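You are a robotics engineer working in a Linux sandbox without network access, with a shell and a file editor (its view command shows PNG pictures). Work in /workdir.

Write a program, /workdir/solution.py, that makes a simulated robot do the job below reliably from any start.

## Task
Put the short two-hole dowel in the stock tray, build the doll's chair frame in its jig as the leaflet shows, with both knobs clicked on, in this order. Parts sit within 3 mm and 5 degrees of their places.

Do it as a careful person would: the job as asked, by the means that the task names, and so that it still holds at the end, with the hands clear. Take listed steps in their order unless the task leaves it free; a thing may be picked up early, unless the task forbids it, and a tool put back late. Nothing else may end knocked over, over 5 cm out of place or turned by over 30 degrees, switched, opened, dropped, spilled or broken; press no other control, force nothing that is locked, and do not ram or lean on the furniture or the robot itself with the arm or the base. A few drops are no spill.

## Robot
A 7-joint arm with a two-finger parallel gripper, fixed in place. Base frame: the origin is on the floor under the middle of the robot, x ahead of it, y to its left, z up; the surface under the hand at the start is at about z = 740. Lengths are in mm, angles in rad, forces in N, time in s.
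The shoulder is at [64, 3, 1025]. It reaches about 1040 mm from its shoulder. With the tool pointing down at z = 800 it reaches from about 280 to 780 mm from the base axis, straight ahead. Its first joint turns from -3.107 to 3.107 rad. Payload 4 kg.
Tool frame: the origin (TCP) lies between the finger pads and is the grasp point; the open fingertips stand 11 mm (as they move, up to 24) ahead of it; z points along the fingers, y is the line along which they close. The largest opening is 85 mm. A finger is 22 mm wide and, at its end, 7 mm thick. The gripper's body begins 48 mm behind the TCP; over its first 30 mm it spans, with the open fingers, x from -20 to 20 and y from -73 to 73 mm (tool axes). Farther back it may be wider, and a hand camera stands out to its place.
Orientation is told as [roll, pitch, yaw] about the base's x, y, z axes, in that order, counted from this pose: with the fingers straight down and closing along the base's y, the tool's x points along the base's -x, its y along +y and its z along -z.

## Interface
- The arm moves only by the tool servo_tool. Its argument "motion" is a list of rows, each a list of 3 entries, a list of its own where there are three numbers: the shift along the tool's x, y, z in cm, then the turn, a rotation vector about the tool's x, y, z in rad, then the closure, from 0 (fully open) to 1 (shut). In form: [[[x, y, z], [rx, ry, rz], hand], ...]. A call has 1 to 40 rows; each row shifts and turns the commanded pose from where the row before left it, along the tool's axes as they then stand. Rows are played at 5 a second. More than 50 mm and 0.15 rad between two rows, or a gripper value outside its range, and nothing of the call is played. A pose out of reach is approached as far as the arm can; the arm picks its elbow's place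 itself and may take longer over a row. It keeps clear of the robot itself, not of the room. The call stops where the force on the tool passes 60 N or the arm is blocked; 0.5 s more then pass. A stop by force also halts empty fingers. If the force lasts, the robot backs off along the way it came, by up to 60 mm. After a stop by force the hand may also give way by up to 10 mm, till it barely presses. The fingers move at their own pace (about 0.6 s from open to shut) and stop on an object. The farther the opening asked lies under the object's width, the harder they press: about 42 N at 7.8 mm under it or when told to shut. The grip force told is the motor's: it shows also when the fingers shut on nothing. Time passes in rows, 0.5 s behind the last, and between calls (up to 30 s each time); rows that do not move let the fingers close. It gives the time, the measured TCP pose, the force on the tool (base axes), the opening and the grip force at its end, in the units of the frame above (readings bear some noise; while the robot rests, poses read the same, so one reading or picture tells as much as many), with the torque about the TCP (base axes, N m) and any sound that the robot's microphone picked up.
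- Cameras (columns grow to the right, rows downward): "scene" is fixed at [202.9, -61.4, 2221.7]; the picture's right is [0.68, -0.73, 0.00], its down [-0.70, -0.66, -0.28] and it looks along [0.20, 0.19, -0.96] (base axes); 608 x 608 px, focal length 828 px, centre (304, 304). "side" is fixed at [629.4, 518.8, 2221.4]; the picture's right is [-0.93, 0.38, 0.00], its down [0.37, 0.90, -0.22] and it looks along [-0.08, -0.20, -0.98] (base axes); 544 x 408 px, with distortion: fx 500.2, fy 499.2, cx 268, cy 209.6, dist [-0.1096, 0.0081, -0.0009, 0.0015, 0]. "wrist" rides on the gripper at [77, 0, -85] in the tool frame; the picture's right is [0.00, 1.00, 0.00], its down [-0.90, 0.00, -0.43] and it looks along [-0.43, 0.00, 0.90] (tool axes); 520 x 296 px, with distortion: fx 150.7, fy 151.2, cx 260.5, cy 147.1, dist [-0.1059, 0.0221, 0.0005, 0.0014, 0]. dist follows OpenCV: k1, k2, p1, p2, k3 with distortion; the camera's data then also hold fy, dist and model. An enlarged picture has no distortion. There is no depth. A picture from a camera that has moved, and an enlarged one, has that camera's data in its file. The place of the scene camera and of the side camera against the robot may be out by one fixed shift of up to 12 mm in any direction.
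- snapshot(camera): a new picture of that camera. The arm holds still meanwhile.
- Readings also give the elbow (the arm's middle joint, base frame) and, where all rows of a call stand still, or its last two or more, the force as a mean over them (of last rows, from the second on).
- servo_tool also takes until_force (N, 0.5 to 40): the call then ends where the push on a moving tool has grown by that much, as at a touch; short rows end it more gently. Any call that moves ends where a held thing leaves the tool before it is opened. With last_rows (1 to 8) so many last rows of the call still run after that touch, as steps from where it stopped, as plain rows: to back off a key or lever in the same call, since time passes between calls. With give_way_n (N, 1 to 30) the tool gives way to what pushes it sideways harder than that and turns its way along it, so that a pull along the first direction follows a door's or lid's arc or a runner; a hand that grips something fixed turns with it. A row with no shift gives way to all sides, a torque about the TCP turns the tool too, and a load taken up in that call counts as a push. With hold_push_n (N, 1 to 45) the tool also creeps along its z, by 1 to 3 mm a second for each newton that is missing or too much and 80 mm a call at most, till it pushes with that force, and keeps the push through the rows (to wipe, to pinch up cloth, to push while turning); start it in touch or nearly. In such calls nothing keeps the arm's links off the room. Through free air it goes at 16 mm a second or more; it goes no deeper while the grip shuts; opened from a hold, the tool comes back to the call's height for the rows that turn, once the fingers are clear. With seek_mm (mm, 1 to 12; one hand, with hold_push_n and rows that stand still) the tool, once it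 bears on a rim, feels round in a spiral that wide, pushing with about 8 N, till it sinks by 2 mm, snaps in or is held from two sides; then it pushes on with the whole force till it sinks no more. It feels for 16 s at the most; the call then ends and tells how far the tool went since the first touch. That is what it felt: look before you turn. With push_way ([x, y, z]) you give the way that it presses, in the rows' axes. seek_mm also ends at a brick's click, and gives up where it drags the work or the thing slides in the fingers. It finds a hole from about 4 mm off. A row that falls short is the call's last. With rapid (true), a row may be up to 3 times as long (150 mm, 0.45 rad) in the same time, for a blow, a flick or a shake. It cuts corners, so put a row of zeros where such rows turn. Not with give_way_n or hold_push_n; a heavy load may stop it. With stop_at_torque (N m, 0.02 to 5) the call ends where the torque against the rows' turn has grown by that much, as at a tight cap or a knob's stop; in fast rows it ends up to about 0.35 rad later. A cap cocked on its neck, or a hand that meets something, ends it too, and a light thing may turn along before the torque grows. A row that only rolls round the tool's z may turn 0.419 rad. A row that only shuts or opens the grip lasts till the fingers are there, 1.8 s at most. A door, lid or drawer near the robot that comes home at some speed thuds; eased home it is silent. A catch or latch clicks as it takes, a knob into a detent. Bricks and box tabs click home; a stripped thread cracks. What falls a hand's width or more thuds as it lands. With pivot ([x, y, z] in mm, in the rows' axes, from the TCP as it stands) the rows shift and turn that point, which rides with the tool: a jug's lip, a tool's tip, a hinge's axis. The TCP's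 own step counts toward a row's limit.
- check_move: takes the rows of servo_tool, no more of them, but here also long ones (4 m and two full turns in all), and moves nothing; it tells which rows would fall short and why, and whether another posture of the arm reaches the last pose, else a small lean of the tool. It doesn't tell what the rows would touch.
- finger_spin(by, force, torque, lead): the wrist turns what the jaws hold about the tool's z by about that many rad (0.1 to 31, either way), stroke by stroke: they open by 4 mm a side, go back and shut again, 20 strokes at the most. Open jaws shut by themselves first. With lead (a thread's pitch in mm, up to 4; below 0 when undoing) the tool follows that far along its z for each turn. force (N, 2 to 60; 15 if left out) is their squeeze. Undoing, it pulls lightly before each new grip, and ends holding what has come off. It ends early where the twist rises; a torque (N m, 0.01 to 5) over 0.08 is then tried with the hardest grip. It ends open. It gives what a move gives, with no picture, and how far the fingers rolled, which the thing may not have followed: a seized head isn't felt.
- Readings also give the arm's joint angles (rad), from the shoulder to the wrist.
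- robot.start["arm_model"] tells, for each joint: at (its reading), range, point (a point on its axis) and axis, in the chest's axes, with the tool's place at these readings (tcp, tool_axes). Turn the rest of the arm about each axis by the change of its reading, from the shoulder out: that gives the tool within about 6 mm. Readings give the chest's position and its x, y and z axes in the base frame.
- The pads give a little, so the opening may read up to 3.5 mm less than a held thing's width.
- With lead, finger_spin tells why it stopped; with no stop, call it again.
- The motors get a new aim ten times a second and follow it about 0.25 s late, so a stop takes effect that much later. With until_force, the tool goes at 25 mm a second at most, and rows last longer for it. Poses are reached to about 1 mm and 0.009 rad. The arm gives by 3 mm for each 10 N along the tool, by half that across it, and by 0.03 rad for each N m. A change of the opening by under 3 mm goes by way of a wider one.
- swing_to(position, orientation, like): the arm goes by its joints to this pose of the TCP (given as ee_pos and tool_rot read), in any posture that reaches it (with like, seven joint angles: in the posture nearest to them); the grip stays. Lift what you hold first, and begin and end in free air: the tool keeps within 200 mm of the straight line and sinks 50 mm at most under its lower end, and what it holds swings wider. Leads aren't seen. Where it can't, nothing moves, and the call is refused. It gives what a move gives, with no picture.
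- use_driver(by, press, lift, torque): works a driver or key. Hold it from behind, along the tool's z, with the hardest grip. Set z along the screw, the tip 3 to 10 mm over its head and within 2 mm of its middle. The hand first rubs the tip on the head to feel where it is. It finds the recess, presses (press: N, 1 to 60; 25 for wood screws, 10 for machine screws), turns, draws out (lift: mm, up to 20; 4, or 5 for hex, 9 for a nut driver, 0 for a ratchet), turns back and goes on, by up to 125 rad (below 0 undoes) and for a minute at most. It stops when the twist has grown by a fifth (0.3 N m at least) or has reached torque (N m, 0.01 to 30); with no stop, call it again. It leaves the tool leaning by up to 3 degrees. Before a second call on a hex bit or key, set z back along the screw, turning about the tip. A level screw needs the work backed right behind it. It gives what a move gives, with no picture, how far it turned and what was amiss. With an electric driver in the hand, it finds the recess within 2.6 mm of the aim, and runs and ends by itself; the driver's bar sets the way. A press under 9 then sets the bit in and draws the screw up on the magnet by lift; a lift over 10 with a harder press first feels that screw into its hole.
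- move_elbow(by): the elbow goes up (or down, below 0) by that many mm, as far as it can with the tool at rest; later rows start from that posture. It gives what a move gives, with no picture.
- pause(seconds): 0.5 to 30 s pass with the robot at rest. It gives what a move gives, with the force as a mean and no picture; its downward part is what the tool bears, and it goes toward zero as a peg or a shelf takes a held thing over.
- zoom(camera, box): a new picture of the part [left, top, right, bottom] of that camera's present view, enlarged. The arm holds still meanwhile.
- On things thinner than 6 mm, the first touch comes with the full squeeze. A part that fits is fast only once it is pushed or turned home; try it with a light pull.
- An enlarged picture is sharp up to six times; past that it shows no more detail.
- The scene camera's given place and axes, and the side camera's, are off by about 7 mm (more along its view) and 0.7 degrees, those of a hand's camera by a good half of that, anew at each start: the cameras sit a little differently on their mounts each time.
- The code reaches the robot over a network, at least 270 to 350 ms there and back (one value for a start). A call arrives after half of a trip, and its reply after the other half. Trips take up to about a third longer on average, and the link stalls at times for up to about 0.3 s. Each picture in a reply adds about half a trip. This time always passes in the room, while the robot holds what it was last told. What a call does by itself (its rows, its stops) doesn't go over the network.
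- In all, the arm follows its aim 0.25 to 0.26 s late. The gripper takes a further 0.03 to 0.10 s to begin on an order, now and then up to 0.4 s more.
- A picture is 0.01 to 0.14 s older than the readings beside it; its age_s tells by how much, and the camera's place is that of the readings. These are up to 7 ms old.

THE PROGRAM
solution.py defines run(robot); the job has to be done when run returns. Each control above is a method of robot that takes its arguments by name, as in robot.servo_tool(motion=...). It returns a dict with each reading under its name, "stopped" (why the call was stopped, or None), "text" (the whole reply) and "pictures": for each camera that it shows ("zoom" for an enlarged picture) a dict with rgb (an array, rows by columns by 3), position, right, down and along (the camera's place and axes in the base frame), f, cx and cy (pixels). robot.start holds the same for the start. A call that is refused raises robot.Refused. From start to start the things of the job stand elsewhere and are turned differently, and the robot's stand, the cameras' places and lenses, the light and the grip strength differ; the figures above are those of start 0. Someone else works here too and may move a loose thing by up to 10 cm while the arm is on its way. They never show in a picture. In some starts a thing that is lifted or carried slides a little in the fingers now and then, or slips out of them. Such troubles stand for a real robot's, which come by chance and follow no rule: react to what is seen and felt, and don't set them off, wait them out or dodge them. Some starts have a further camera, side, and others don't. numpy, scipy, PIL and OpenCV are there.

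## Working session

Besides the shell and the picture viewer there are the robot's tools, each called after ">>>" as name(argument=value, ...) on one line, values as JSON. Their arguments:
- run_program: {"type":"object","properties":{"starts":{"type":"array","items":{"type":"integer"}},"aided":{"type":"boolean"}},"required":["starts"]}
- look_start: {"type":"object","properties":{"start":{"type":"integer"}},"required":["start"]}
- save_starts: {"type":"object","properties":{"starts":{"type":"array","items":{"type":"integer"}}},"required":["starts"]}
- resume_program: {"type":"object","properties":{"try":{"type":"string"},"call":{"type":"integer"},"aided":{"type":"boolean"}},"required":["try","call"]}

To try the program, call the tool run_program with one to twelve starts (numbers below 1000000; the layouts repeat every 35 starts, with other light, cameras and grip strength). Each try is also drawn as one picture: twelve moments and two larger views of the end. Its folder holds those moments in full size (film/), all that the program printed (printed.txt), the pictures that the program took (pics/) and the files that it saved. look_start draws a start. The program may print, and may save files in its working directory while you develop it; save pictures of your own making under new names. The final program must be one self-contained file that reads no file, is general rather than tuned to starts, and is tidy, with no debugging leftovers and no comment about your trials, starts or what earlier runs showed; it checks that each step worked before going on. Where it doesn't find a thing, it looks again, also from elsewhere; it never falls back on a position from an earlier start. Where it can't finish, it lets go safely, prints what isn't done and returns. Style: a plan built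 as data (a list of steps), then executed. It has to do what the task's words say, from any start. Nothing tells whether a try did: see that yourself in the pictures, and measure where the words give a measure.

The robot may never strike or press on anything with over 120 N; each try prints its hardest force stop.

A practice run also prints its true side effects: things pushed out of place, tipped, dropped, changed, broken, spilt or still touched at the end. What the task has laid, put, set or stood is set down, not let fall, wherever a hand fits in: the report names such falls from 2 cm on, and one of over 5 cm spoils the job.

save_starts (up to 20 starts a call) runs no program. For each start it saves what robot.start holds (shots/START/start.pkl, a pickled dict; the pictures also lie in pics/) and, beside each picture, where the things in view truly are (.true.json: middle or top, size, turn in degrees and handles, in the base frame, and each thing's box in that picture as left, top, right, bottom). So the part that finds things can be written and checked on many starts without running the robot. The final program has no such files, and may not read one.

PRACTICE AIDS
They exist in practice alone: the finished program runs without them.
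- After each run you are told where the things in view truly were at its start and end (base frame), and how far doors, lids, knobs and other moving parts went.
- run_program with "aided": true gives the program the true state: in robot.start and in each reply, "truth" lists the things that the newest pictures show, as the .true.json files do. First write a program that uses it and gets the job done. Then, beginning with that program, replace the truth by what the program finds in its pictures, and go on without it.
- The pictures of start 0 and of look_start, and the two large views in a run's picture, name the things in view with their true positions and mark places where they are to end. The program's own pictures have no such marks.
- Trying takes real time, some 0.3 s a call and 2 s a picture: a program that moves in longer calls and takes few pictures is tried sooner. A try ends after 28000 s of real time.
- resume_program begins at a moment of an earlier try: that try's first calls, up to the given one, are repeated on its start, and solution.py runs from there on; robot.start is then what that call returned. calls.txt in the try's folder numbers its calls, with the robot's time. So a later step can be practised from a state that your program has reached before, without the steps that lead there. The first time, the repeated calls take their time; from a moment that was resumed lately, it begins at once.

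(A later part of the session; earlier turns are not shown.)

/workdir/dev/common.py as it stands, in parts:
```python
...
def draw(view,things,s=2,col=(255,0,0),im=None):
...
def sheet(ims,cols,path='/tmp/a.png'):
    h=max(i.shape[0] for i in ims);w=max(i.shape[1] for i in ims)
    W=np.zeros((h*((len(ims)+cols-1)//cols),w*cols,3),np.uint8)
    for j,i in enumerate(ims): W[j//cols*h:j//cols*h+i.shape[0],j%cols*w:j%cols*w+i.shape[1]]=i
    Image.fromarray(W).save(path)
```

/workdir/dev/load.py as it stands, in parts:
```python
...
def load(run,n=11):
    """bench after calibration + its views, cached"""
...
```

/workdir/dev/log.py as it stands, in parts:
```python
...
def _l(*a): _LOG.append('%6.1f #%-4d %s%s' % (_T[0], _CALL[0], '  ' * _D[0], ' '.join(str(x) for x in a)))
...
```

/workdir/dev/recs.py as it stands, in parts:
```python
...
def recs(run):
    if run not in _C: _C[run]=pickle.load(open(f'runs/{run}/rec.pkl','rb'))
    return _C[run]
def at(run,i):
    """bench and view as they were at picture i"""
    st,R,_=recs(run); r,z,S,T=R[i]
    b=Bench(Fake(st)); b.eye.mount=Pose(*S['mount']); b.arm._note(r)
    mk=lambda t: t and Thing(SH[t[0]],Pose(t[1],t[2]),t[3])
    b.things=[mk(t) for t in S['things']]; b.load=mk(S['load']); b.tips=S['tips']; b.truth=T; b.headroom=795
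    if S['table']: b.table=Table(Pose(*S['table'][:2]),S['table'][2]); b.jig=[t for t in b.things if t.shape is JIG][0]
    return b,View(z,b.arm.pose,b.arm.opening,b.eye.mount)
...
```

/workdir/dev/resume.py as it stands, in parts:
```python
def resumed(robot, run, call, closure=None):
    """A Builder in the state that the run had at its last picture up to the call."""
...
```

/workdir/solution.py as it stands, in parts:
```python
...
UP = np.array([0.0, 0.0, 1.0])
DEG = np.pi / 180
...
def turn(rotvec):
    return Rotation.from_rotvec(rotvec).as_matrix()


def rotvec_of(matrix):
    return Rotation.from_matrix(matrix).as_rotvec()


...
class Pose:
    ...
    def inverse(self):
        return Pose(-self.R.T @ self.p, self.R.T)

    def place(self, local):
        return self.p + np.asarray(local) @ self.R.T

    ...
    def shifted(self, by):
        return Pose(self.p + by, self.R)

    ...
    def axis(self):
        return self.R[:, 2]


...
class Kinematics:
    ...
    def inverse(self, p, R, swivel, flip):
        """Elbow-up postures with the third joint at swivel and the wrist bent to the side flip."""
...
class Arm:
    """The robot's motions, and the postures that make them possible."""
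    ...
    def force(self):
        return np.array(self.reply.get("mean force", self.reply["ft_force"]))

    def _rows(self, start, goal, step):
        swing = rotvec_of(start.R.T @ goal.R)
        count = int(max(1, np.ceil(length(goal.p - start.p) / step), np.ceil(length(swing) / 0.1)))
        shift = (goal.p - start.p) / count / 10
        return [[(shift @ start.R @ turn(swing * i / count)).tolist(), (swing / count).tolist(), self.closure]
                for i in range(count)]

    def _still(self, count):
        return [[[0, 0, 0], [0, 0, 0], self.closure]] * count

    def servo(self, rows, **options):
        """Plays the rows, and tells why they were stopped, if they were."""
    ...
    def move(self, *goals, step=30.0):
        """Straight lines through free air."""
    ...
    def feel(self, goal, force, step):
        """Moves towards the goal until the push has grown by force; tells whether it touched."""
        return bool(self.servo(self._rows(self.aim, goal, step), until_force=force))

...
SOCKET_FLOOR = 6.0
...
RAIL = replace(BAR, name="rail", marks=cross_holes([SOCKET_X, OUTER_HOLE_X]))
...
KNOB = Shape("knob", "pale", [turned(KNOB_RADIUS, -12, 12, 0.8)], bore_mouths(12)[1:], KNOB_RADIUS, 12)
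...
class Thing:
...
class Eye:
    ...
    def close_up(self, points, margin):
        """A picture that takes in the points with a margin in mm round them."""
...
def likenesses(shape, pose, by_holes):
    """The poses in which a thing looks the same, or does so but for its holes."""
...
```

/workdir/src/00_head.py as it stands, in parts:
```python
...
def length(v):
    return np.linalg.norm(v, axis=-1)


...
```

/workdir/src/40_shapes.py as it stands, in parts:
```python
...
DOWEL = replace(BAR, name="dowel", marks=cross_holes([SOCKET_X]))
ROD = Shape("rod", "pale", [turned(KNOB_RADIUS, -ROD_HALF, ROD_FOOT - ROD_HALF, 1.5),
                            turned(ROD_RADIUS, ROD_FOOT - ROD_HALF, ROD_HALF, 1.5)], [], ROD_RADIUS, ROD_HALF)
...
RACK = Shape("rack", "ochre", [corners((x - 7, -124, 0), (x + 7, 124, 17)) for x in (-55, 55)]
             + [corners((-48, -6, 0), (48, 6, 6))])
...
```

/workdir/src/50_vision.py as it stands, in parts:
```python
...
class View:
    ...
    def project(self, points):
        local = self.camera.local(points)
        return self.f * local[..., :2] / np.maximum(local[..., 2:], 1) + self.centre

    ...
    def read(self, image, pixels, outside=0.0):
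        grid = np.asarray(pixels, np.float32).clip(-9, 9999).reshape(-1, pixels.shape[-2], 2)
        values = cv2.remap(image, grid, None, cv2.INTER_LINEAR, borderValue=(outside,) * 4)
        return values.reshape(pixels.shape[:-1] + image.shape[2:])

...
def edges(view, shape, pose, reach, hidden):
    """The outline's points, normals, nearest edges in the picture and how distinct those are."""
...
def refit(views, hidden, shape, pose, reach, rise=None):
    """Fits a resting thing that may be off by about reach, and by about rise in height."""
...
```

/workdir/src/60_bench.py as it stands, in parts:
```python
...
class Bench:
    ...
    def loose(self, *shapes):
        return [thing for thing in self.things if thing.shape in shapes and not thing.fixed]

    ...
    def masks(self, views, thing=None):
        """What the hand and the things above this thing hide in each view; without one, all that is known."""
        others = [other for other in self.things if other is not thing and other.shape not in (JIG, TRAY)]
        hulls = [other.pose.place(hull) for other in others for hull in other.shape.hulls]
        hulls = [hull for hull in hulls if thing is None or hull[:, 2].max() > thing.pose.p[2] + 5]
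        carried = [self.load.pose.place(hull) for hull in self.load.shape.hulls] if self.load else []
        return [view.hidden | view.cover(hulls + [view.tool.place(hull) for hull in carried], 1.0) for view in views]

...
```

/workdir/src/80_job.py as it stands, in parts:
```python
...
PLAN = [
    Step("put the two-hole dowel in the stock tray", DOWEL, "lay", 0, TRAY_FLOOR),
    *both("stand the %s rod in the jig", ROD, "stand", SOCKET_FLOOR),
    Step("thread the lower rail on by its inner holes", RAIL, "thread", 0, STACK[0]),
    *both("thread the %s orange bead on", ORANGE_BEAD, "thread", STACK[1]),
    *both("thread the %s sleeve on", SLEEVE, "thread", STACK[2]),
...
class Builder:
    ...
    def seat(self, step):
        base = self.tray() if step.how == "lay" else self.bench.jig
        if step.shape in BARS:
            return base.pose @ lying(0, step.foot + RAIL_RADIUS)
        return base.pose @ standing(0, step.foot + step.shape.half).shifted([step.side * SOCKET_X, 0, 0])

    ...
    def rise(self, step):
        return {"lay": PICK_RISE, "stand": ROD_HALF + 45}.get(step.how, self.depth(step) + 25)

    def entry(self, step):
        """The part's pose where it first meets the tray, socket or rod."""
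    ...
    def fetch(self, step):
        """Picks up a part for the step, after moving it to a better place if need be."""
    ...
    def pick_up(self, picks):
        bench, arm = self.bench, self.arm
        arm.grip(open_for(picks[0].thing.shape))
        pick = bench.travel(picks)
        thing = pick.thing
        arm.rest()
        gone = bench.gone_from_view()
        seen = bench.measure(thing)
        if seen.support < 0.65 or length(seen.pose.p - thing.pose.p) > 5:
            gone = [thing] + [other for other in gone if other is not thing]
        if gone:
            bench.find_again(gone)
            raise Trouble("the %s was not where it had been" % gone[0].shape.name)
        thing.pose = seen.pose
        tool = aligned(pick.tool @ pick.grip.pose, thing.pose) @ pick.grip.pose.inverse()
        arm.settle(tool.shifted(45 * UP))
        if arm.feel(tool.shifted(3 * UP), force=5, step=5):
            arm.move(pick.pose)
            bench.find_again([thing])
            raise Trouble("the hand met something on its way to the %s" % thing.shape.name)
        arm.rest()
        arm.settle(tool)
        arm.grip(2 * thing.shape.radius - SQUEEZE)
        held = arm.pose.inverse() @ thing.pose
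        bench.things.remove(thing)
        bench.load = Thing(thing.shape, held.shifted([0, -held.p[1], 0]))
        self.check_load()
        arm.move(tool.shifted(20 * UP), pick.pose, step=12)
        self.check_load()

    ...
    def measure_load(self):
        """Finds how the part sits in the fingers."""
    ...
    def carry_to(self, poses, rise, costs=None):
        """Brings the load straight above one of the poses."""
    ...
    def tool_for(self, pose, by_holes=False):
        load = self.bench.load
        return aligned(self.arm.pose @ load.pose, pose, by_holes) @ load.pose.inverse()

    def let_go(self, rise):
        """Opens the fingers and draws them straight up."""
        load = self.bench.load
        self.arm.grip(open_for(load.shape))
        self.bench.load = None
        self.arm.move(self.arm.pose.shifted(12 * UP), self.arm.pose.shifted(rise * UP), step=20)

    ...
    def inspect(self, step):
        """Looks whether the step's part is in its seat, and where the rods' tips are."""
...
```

View /tmp/a.png

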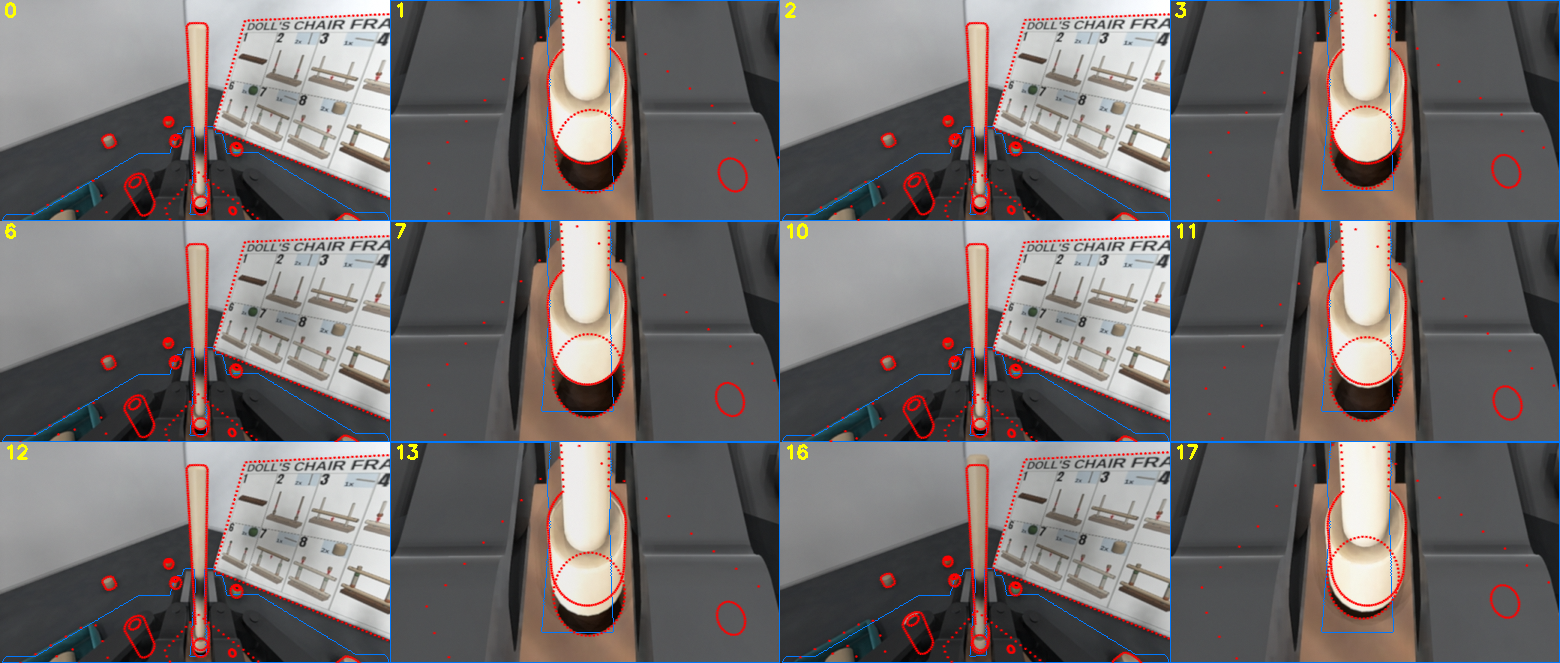

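```bash
cd /workdir
sed -i 's/arm\.settle(/arm.move(/' src/80_job.py
cat > dev/expC.py <<'EOF'
def main(robot):
    B=resumed(robot,'011_start1',259); arm=B.arm; b=B.bench; st=PLAN[3]
    def pics():
        P=arm.pose@b.load.pose
        b.eye.close_up(P.place(np.vstack(RAIL.hulls)),8)
        for z in (88,-100): b.eye.close_up(P.place([(12,0,z-14),(12,0,z+14)]),15)
    pics(); B.measure_load()
    T=B.tool_for(B.entry(st),True); P=T@b.load.pose; X=P.axis*np.sign(P.axis@T.R[:,0]); Y=np.cross(UP,X); A=np.array([X,Y,UP])
    def to(d,roll=0,pitch=0,y=0,step=2):
        R=turn(roll*DEG*X+pitch*DEG*Y); G=Pose(P.p-d*UP+y*Y,R@P.R)@b.load.pose.inverse()
        arm.servo(arm._rows(arm.aim,G,step)+arm._still(4)); t=A@arm.reply['wrist_torque']
        got=rotvec_of((arm.pose@b.load.pose).R@P.R.T)/DEG
        _l('   d',d,'roll',roll,'pitch',pitch,'F',A@arm.force,'T',(t*100).round(),'lag',round(arm.pose.p[2]-G.p[2],1),'got',A@got); return arm.force[2],t
    arm.move(T.shifted(5*UP)); to(-3)
    for d in range(3,70,3):
        if to(d)[0]>5: break
    res={}
    for r in (0,1,2,3,2,0,-1,-2,-3,-4,-2,0): res[r]=abs(to(d,r)[1][0])
    for p in (1,2,0,-1,-2,0): to(d,0,p)
    pics()
    roll=0
    for k in range(60):
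        f,t=to(d,roll,step=3)
        if f>4: roll+=float(np.sign(t[0]))*0.7
        else: d+=6 if d<70 else 12
        if d>165: break
    pics()
    arm.feel(arm.aim.shifted(-30*UP),5,2); pics()
    b.things.append(Thing(RAIL,B.seat(st),True)); B.let_go(200); B.inspect(st)
    for st in PLAN[-2:]:
        B.fetch(st); B.carry_to(likenesses(KNOB,B.seat(st),False),B.rise(st))
        arm.move(B.tool_for(B.entry(st)).shifted(16*UP)); B.measure_load(); T=B.tool_for(B.entry(st)); arm.move(T.shifted(3*UP))
        for d in range(2,34,2):
            arm.servo(arm._rows(arm.aim,T.shifted(-d*UP),1)+arm._still(3)); _l('   d',d,'F',arm.force,'z',round(T.p[2]-arm.pose.p[2],1))
            if arm.force[2]>30: break
        arm.move(arm.pose.shifted(3*UP)); B.measure_load(); B.let_go(50); B.inspect(st)
EOF
cat src/*.py dev/log.py dev/resume.py dev/expC.py > solution.py
```

```text
(no output)
```

>>> resume_program(try="011_start1", call=258, aided=true)

```text
start 1: the program ran to its end; ended at 939 s after 155 calls; force stops 0; side effects: none; picture: runs/014_start1/film.png
truly, at the start (base frame, mm): short two-hole dowel middle [596.0, -39.0, 753.0], turned 105.0 degrees; stock tray inside top [399.0, 247.0, 745.0], turned -51.0 degrees; knobbed rod middle [756.0, -29.0, 758.0], turned 25.0 degrees; four-hole rail middle [709.0, -49.0, 765.0], turned -64.0 degrees; frame bead middle [429.0, 570.0, 751.0], turned -83.0 degrees; frame bead middle [110.0, 410.0, 751.0], turned 48.0 degrees; corded sleeve middle [417.0, 363.0, 774.0], turned 107.0 degrees; knobbed rod middle [802.0, -7.0, 758.0], turned 25.0 degrees; four-hole rail middle [846.0, 18.0, 765.0], turned -64.0 degrees; frame bead middle [455.0, 490.0, 751.0], turned 71.0 degrees; frame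 bead middle [593.0, 450.0, 751.0], turned 49.0 degrees; corded sleeve middle [735.0, 262.0, 774.0], turned 48.0 degrees; end knob middle [700.0, 304.0, 752.0], turned 130.0 degrees; end knob middle [295.0, 507.0, 752.0], turned 6.0 degrees; stock tray middle [399.0, 247.0, 755.0], turned -51.0 degrees
truly, at the end (base frame, mm): short two-hole dowel middle [400.0, 246.0, 758.0], turned -50.0 degrees; stock tray inside top [399.0, 247.0, 745.0], turned -51.0 degrees; knobbed rod middle [504.0, 345.0, 847.0], turned 69.0 degrees; four-hole rail middle [566.0, 283.0, 785.0], turned -45.0 degrees; frame bead middle [429.0, 570.0, 751.0], turned -83.0 degrees; frame bead middle [110.0, 410.0, 751.0], turned 48.0 degrees; corded sleeve middle [417.0, 363.0, 774.0], turned 107.0 degrees; knobbed rod middle [628.0, 221.0, 847.0], turned 45.0 degrees; four-hole rail middle [846.0, 18.0, 765.0], turned -64.0 degrees; frame bead middle [455.0, 490.0, 751.0], turned 71.0 degrees; frame bead middle [593.0, 450.0, 751.0], turned 49.0 degrees; corded sleeve middle [735.0, 262.0, 774.0], turned 48.0 degrees; end knob middle [504.0, 345.0, 948.0], turned 111.0 degrees; end knob middle [628.0, 221.0, 948.0], turned -73.0 degrees; stock tray middle [399.0, 247.0, 755.0], turned -51.0 degrees; chair frame leaflet middle [781.0, 483.0, 873.0], turned -39.0 degrees
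```

```bash
cd /workdir; grep -v 'zoom\|swing_to\|travel  *\[\|travel *$\|> ' runs/014_start1/log.txt | awk '!/servo_tool/ || /\{|stopped/' | cut -c8-170 | tr -s ' '
```

```text
#4 < fit_held Fit([566.4 280.5 979.9] ax[-70.6 70.8 0.5] sup 0.82 n152) 
#6 d -3 roll 0 pitch 0 F [ 0. -0.2 -0.6] T [-6. 2. 0.] lag -0.1 got [ 0.2 0. -0. ]
#7 d 3 roll 0 pitch 0 F [ 0. -0. -0.8] T [ 1. -1. -2.] lag -0.3 got [0.2 0. 0. ]
#8 d 6 roll 0 pitch 0 F [-0.1 0.2 -0.6] T [-1. -1. -1.] lag 0.6 got [ 0.2 0. -0. ]
#9 d 9 roll 0 pitch 0 F [ 0.2 0.1 -0.6] T [-0. 3. 2.] lag 0.1 got [ 0.2 0. -0. ]
#10 d 12 roll 0 pitch 0 F [ 0.1 -0.1 -0.7] T [ 2. 1. -2.] lag 0.4 got [0.2 0. 0. ]
#11 d 15 roll 0 pitch 0 F [ 0.2 0. -0.7] T [ 1. -1. 0.] lag 0.6 got [ 0.2 0. -0. ]
#12 d 18 roll 0 pitch 0 F [-0. -0. -0.3] T [ 1. -1. 2.] lag 0.7 got [0.2 0. 0. ]
#13 d 21 roll 0 pitch 0 F [-0. 0. -0.9] T [-1. -0. -1.] lag 0.8 got [ 0.2 0. -0. ]
#14 d 24 roll 0 pitch 0 F [-0.1 -0. -0.6] T [ 1. 2. -3.] lag 0.7 got [ 0.2 0. -0. ]
#15 d 27 roll 0 pitch 0 F [-0.1 -0.1 -0.7] T [ 2. -1. -2.] lag 0.3 got [ 0.2 0. -0. ]
#16 d 30 roll 0 pitch 0 F [-0.2 0.1 -1. ] T [-0. 1. -1.] lag 1.0 got [ 0.2 0. -0. ]
#17 d 33 roll 0 pitch 0 F [ 0.2 -0.2 -0.7] T [1. 1. 0.] lag 0.8 got [ 0.2 0. -0. ]
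#18 d 36 roll 0 pitch 0 F [ 0.1 -0.2 -0.8] T [-0. 1. -4.] lag 0.8 got [0.2 0. 0. ]
#19 d 39 roll 0 pitch 0 F [ 0.2 -0.2 -0.5] T [-0. 1. 0.] lag 0.7 got [0.2 0. 0. ]
#20 d 42 roll 0 pitch 0 F [ 0.2 -0.2 -0.8] T [ 0. -3. -1.] lag 1.1 got [0.2 0. 0. ]
#21 d 45 roll 0 pitch 0 F [ 0.1 0.2 -0.8] T [-2. -1. 1.] lag 1.1 got [0.2 0. 0. ]
#22 d 48 roll 0 pitch 0 F [ 0.1 -0.3 -0.9] T [0. 0. 1.] lag 1.1 got [0.2 0. 0. ]
#23 d 51 roll 0 pitch 0 F [ 0. 0.1 -0.6] T [ 2. 1. -2.] lag 0.8 got [ 0.2 0. -0. ]
#24 d 54 roll 0 pitch 0 F [ 0.1 -0.2 -0.9] T [ 2. -1. -2.] lag 1.5 got [ 0.2 0. -0. ]
#25 d 57 roll 0 pitch 0 F [ 0.1 -0. -0.6] T [-4. 1. -2.] lag 1.7 got [ 0.2 0. -0. ]
#26 d 60 roll 0 pitch 0 F [-0.1 -0. -1. ] T [3. 1. 0.] lag 1.5 got [0.2 0. 0. ]
#27 d 63 roll 0 pitch 0 F [-0.2 -0.1 -0.8] T [-1. -1. 0.] lag 1.7 got [0.2 0. 0. ]
#28 d 66 roll 0 pitch 0 F [ 0.3 -0.1 -0.6] T [-1. -0. -2.] lag 1.7 got [0.2 0. 0. ]
#29 d 69 roll 0 pitch 0 F [-0.2 -0.1 -0.6] T [-4. -1. -1.] lag 1.7 got [0.2 0. 0. ]
#30 d 69 roll 0 pitch 0 F [-0.3 -0.1 -0.6] T [-1. 2. 2.] lag 1.7 got [ 0.2 0. -0. ]
#31 d 69 roll 1 pitch 0 F [-0.1 -0.2 -0.5] T [1. 0. 1.] lag 1.5 got [ 0.9 0.3 -0. ]
#32 d 69 roll 2 pitch 0 F [-0. 0.2 -0.6] T [-1. -1. -1.] lag 1.4 got [2. 0.2 0.1]
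#33 d 69 roll 3 pitch 0 F [ 0. -0.1 -0.9] T [4. 1. 0.] lag 1.1 got [ 3.1 0.1 -0. ]
#34 d 69 roll 2 pitch 0 F [ 0.1 -0. -0.6] T [-2. -1. 2.] lag 1.6 got [2. 0.2 0.1]
#35 d 69 roll 0 pitch 0 F [ 0. -0. -0.6] T [-0. 3. 0.] lag 1.9 got [0.1 0.5 0.1]
#36 d 69 roll -1 pitch 0 F [-0. 0.7 -0.2] T [12. 5. 6.] lag 1.5 got [-0.8 0.2 0.2]
#37 d 69 roll -2 pitch 0 F [0. 1.6 0. ] T [21. 1. 7.] lag 1.3 got [-1.7 0.3 0.1]
#38 d 69 roll -3 pitch 0 F [-0. 1.1 -0.3] T [13. -1. 4.] lag 1.0 got [-2.9 0. -0.2]
#39 d 69 roll -4 pitch 0 F [0. 1.3 0.1] T [23. -2. 4.] lag 0.9 got [-3.7 0.1 -0.1]
#40 d 69 roll -2 pitch 0 F [-0.1 0. -0.6] T [ 1. 3. -1.] lag 1.4 got [-2.1 0.2 -0.1]
#41 d 69 roll 0 pitch 0 F [-0.1 -0. -0.7] T [ 2. -1. -2.] lag 1.4 got [-0. 0.4 -0.1]
#42 d 69 roll 0 pitch 1 F [-0.1 0. -0.8] T [-0. 1. -2.] lag 1.4 got [-0.2 1.1 -0.1]
#43 d 69 roll 0 pitch 2 F [ 0.3 -0.1 -0.7] T [-3. -7. 1.] lag 1.3 got [ 0.1 2.3 -0.1]
#44 d 69 roll 0 pitch 0 F [ 0. -0.1 -0.3] T [-4. 2. 0.] lag 1.9 got [-0.2 -0. -0.1]
#45 d 69 roll 0 pitch -1 F [ 0. 0.1 -0.4] T [1. 3. 0.] lag 1.6 got [ 0.1 -0.6 -0.1]
#46 d 69 roll 0 pitch -2 F [-0.2 -0.1 -0.5] T [-0. 1. -1.] lag 1.5 got [-0. -1.7 -0.1]
#47 d 69 roll 0 pitch 0 F [-0.3 0. -0.5] T [ 1. -1. 0.] lag 2.0 got [-0.1 0.1 -0.1]
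#51 d 69 roll 0 pitch 0 F [-0.1 -0.2 -0.6] T [ 1. -1. -2.] lag 2.0 got [-0.1 0.1 -0.1]
#52 d 75 roll 0 pitch 0 F [-0. 0.1 -0.8] T [-1. -0. -5.] lag 1.3 got [-0.1 0.1 -0.1]
#53 d 87 roll 0 pitch 0 F [ 0. -0.1 -0.6] T [-1. -1. 3.] lag 1.2 got [-0.1 0.1 -0.1]
#54 d 99 roll 0 pitch 0 F [ 0. 0. -0.7] T [1. 1. 1.] lag 1.3 got [-0.1 0.1 -0.1]
#55 d 111 roll 0 pitch 0 F [ 0.2 -0.2 -0.5] T [-1. 2. 0.] lag 1.0 got [-0.1 0.1 -0.1]
#56 d 123 roll 0 pitch 0 F [ 0.2 0.2 -0.6] T [ 2. 1. -3.] lag 1.1 got [-0.1 0.1 -0.1]
#57 d 135 roll 0 pitch 0 F [ 0.1 -0. -0.8] T [-1. -1. 5.] lag 0.6 got [-0.1 0.1 -0.1]
#58 d 147 roll 0 pitch 0 F [ 0.2 -0.1 -0.5] T [-4. 1. 0.] lag 0.8 got [-0.1 0.1 -0.1]
#59 d 159 roll 0 pitch 0 F [ 0. 0.1 -0.7] T [1. 1. 1.] lag 0.7 got [-0.1 0.1 -0.1]
#63 . servo_tool 15 {'until_force': 5} [564.9 278.1 801.8] F [-0.3 -0.6 1. ] w 24.9 20.8 stopped in row 10: the force on the tool changed by as much as was aske
#71 < measure Fit([566. 283.6 784.6] ax[-70.7 70.7 0. ] sup 0.73 n209) 
#73 < inspect Fit([566. 283.6 784.6] ax[-70.7 70.7 0. ] sup 0.73 n209) 
#73 < picks [822] cpu 10
#73 < picks [2216] cpu 12
#76 < travel Hold(lean 15 roll 0 p[-0.8 0. 16.9] tilt 15 yroll 0 cost 2.0 q[ 1. 0.7 0. 1.5 -0.3 0.9 1.5]) 
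#78 < gone_from_view [] 
#79 < measure Fit([294.8 507.8 752.4] ax[ -0. 0. 100.] sup 0.85 n122) 
#81 . servo_tool 9 {'until_force': 5} [296.7 505.4 770.3] F [ 0.9 -0.1 0.1] w 29.9 0.1 
#85 < fetch cpu 22
#87 < travel Hold(lean 15 roll 50 p[-0.8 0. 16.4] tilt 15 yroll 0 cost 0.9 q[ 0.3 0.6 0. 1.2 -0.2 1.1 0.6]) 
#88 < carry_to Pose([627.7 220.7 946. ] ax[ 0. 0. 100.]) 
#90 < fit_held Fit([627.5 218.8 973.6] ax[ 2.4 2.2 99.9] sup 0.92 n91) 
#92 d 2 F [0. 0.1 0. ] z 1.7
#93 d 4 F [ 0.2 -0.1 -0. ] z 3.6
#94 d 6 F [-0.2 0.1 0.1] z 5.7
#95 d 8 F [-0.1 -0.2 -0.1] z 7.3
#96 d 10 F [ 0.1 -0.2 0.1] z 10.0
#97 d 12 F [-0. -0.3 -0.1] z 11.5
#98 d 14 F [-0.1 -0.1 0.9] z 13.5
#99 . servo_tool 5 [625.3 218.1 963.6] F [ 0.1 -0.5 2.4] w 21.6 24.9 {'heard': 'snap'}
#99 d 16 F [ 0.1 -0.5 2.4] z 14.7
#100 d 18 F [-0.2 -0.2 5.2] z 14.8
#101 d 20 F [-0.3 -0.3 7.2] z 14.7
#102 d 22 F [-0.4 -0.6 10. ] z 14.8
#103 d 24 F [-0.6 -0.6 13.4] z 14.7
#104 d 26 F [-0.9 -0.3 14.6] z 15.0
#105 d 28 F [-0.5 -0.2 17.8] z 15.2
#106 d 30 F [-1.1 -0.1 19. ] z 15.5
#107 d 32 F [-0.7 0.3 16.2] z 19.7
#109 < fit_held Fit([629.4 220.6 944.3] ax[ -1.3 -2.1 100. ] sup 0.65 n94) 
#114 < measure Fit([627.9 220.6 946. ] ax[ 0. 0. 100.] sup 0.82 n135) 
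#114 < inspect Fit([627.9 220.6 946. ] ax[ 0. 0. 100.] sup 0.82 n135) 
#114 < picks [822] cpu 13
#117 < travel Hold(lean 15 roll 0 p[-0.8 0. 16.9] tilt 15 yroll -0 cost 2.1 q[ 0.5 1. 0. 0.8 0.2 1.2 -1.2]) 
#119 < gone_from_view [] 
#120 < measure Fit([700.1 304. 751.7] ax[ 0. -0. 100.] sup 0.92 n122) 
#122 . servo_tool 9 {'until_force': 5} [696.6 305.8 771. ] F [ 0.4 -0.1 0.2] w 28.8 0.1 
#126 < fetch cpu 13
#128 < travel Hold(lean 15 roll -30 p[-0.5 0. 16.9] tilt 15 yroll -0 cost 0.9 q[ 0.8 0.7 0. 1.1 0.3 1.4 -1.7]) 
#129 < carry_to Pose([503.2 345.1 946. ] ax[ 0. -0. 100.]) 
#131 < fit_held Fit([503. 346. 975.] ax[ 1.1 -2.4 100. ] sup 0.70 n92) 
#133 d 2 F [-0. -0. -0.] z 1.1
#134 d 4 F [-0.1 0. 0.3] z 3.6
#135 d 6 F [-0. 0.1 -0. ] z 5.9
#136 d 8 F [0.2 0.1 0.1] z 7.6
#137 d 10 F [ 0. -0.1 -0.2] z 9.7
#138 d 12 F [ 0.1 -0.1 -0.1] z 11.9
#139 d 14 F [0. 0.1 2. ] z 13.7
#140 . servo_tool 5 [501.5 347.9 963.8] F [-0.2 0.1 4.1] w 21.7 20.5 {'heard': 'snap'}
#140 d 16 F [-0.2 0.1 4.1] z 14.4
#141 d 18 F [-0.3 -0.1 7.1] z 14.5
#142 d 20 F [-0. -0.3 9.5] z 14.5
#143 d 22 F [-0.1 -0.3 12.2] z 14.5
#144 d 24 F [-0.6 -0.1 14.1] z 15.6
#145 d 26 F [-0.3 -0.3 13.1] z 18.7
#146 d 28 F [-0.8 -0.2 15.7] z 18.8
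#147 d 30 F [-0.4 -0.5 14. ] z 21.8
#148 d 32 F [-0.6 -0.6 16.9] z 21.8
#150 < fit_held Fit([504.2 346.8 944.6] ax[ -2.2 2.2 100. ] sup 0.55 n96) 
#155 < measure Fit([503.7 345.1 946. ] ax[ 0. -0. 100.] sup 0.82 n134) 
#155 < inspect Fit([503.7 345.1 946. ] ax[ 0. -0. 100.] sup 0.82 n134) 
```

```bash
cd /workdir
grep 'zoom rec' runs/014_start1/log.txt | awk '{print $2,$NF}' | tr '\n' ' '; grep -m3 -A1 'heard' runs/014_start1/texts.txt; C=3 S=1 python dev/recs.py 014_start1 0 1 2 4 5 6 16 17 18 19 20 21
```

```text
#1 0 #2 1 #3 2 #4 3 #48 4 #49 5 #50 6 #60 7 #61 8 #62 9 #64 10 #65 11 #66 12 #71 13 #72 14 #73 15 #78 16 #79 17 #90 18 #109 19 #114 20 #119 21 #120 22 #131 23 #150 24 #155 25 heard: snap
#140 t: 909.5
--
heard: snap
```

View /tmp/a.png

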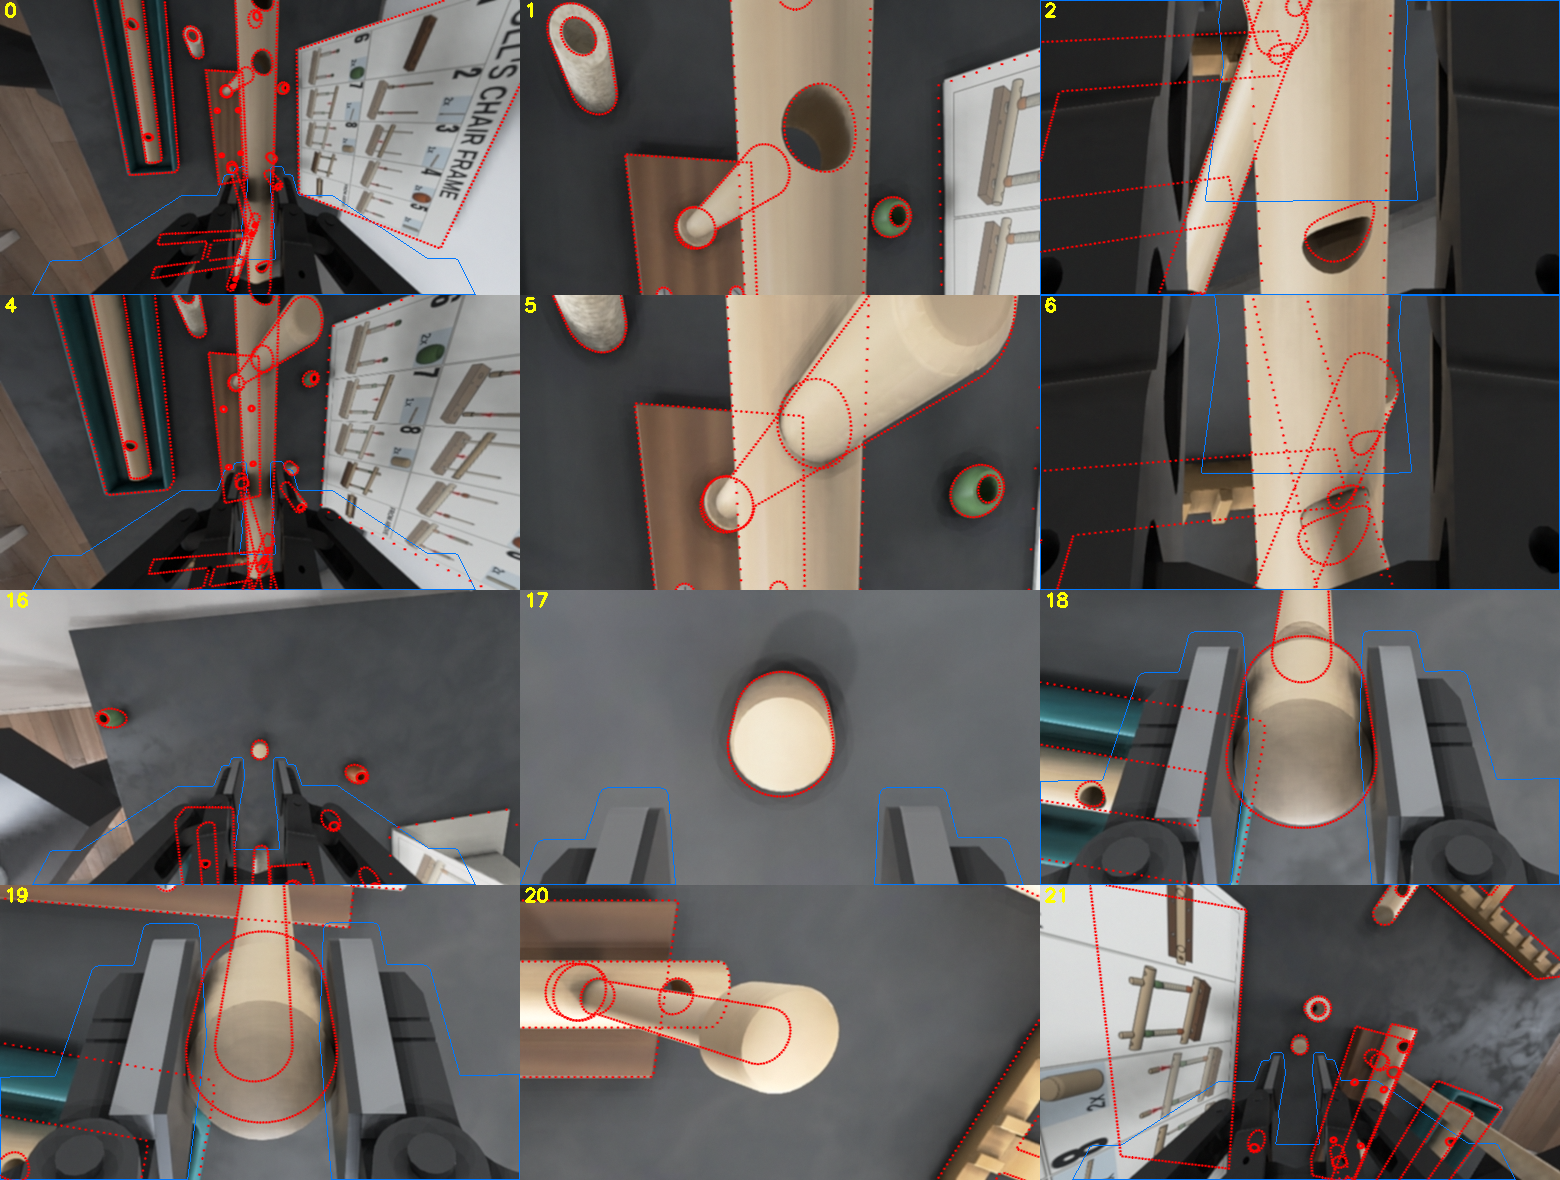

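```bash
cd /workdir; cat > /tmp/t.py <<'EOF'
exec(open('/workdir/dev/recs.py').read())
b,v=at('014_start1',2)
for px in ((260,262),(143,200),(397,200)):
    d=b.eye.mount.R@np.array([*(np.array(px)-v.centre)/v.f,1]); c=b.eye.mount.p
    print(px,c+d*(20-c[0])/d[0], c+d*(-18-c[0])/d[0])
ims=[]
def show(v,shape,pose,hid,s=1.5,w=0.7):
    im=draw(v,[],s); P,n,t,d=edges(v,shape,pose,w,hid); u=v.project(pose.place(P)); miss=np.sum(n*(t-u),1)
    for a,m,k in zip((u+.5)*s-.5,miss,d): cv2.circle(im,tuple(a.round().astype(int)),1,(0,0,255) if k<=.3 else (0,200,0) if abs(m)<1.3 else (255,0,0),-1)
    return im
for i in (22,12):
    b,v=at('011_start1',i); t=min(b.loose(ROD,DOWEL),key=lambda t:length(t.pose.p[:2]-b.arm.pose.p[:2])); h=b.masks([v],t)
    f=refit([v],h,t.shape,t.pose,4,.3); im=show(v,t.shape,f.pose,h[0]); draw(v,b.loose(RACK),1.5,(255,0,255),im); ims.append(im); print(f.support)
sheet(ims,2)
EOF
python /tmp/t.py
```

```text
(260, 262) [ 20.     0.47 -50.57] [-18.    -0.96 -35.28]
(143, 200) [ 20.    -7.43 -47.26] [-18.   -13.92 -29.86]
(397, 200) [ 20.     9.43 -47.33] [-18.    13.75 -29.97]
0.5845070422535211
0.6741071428571429
```

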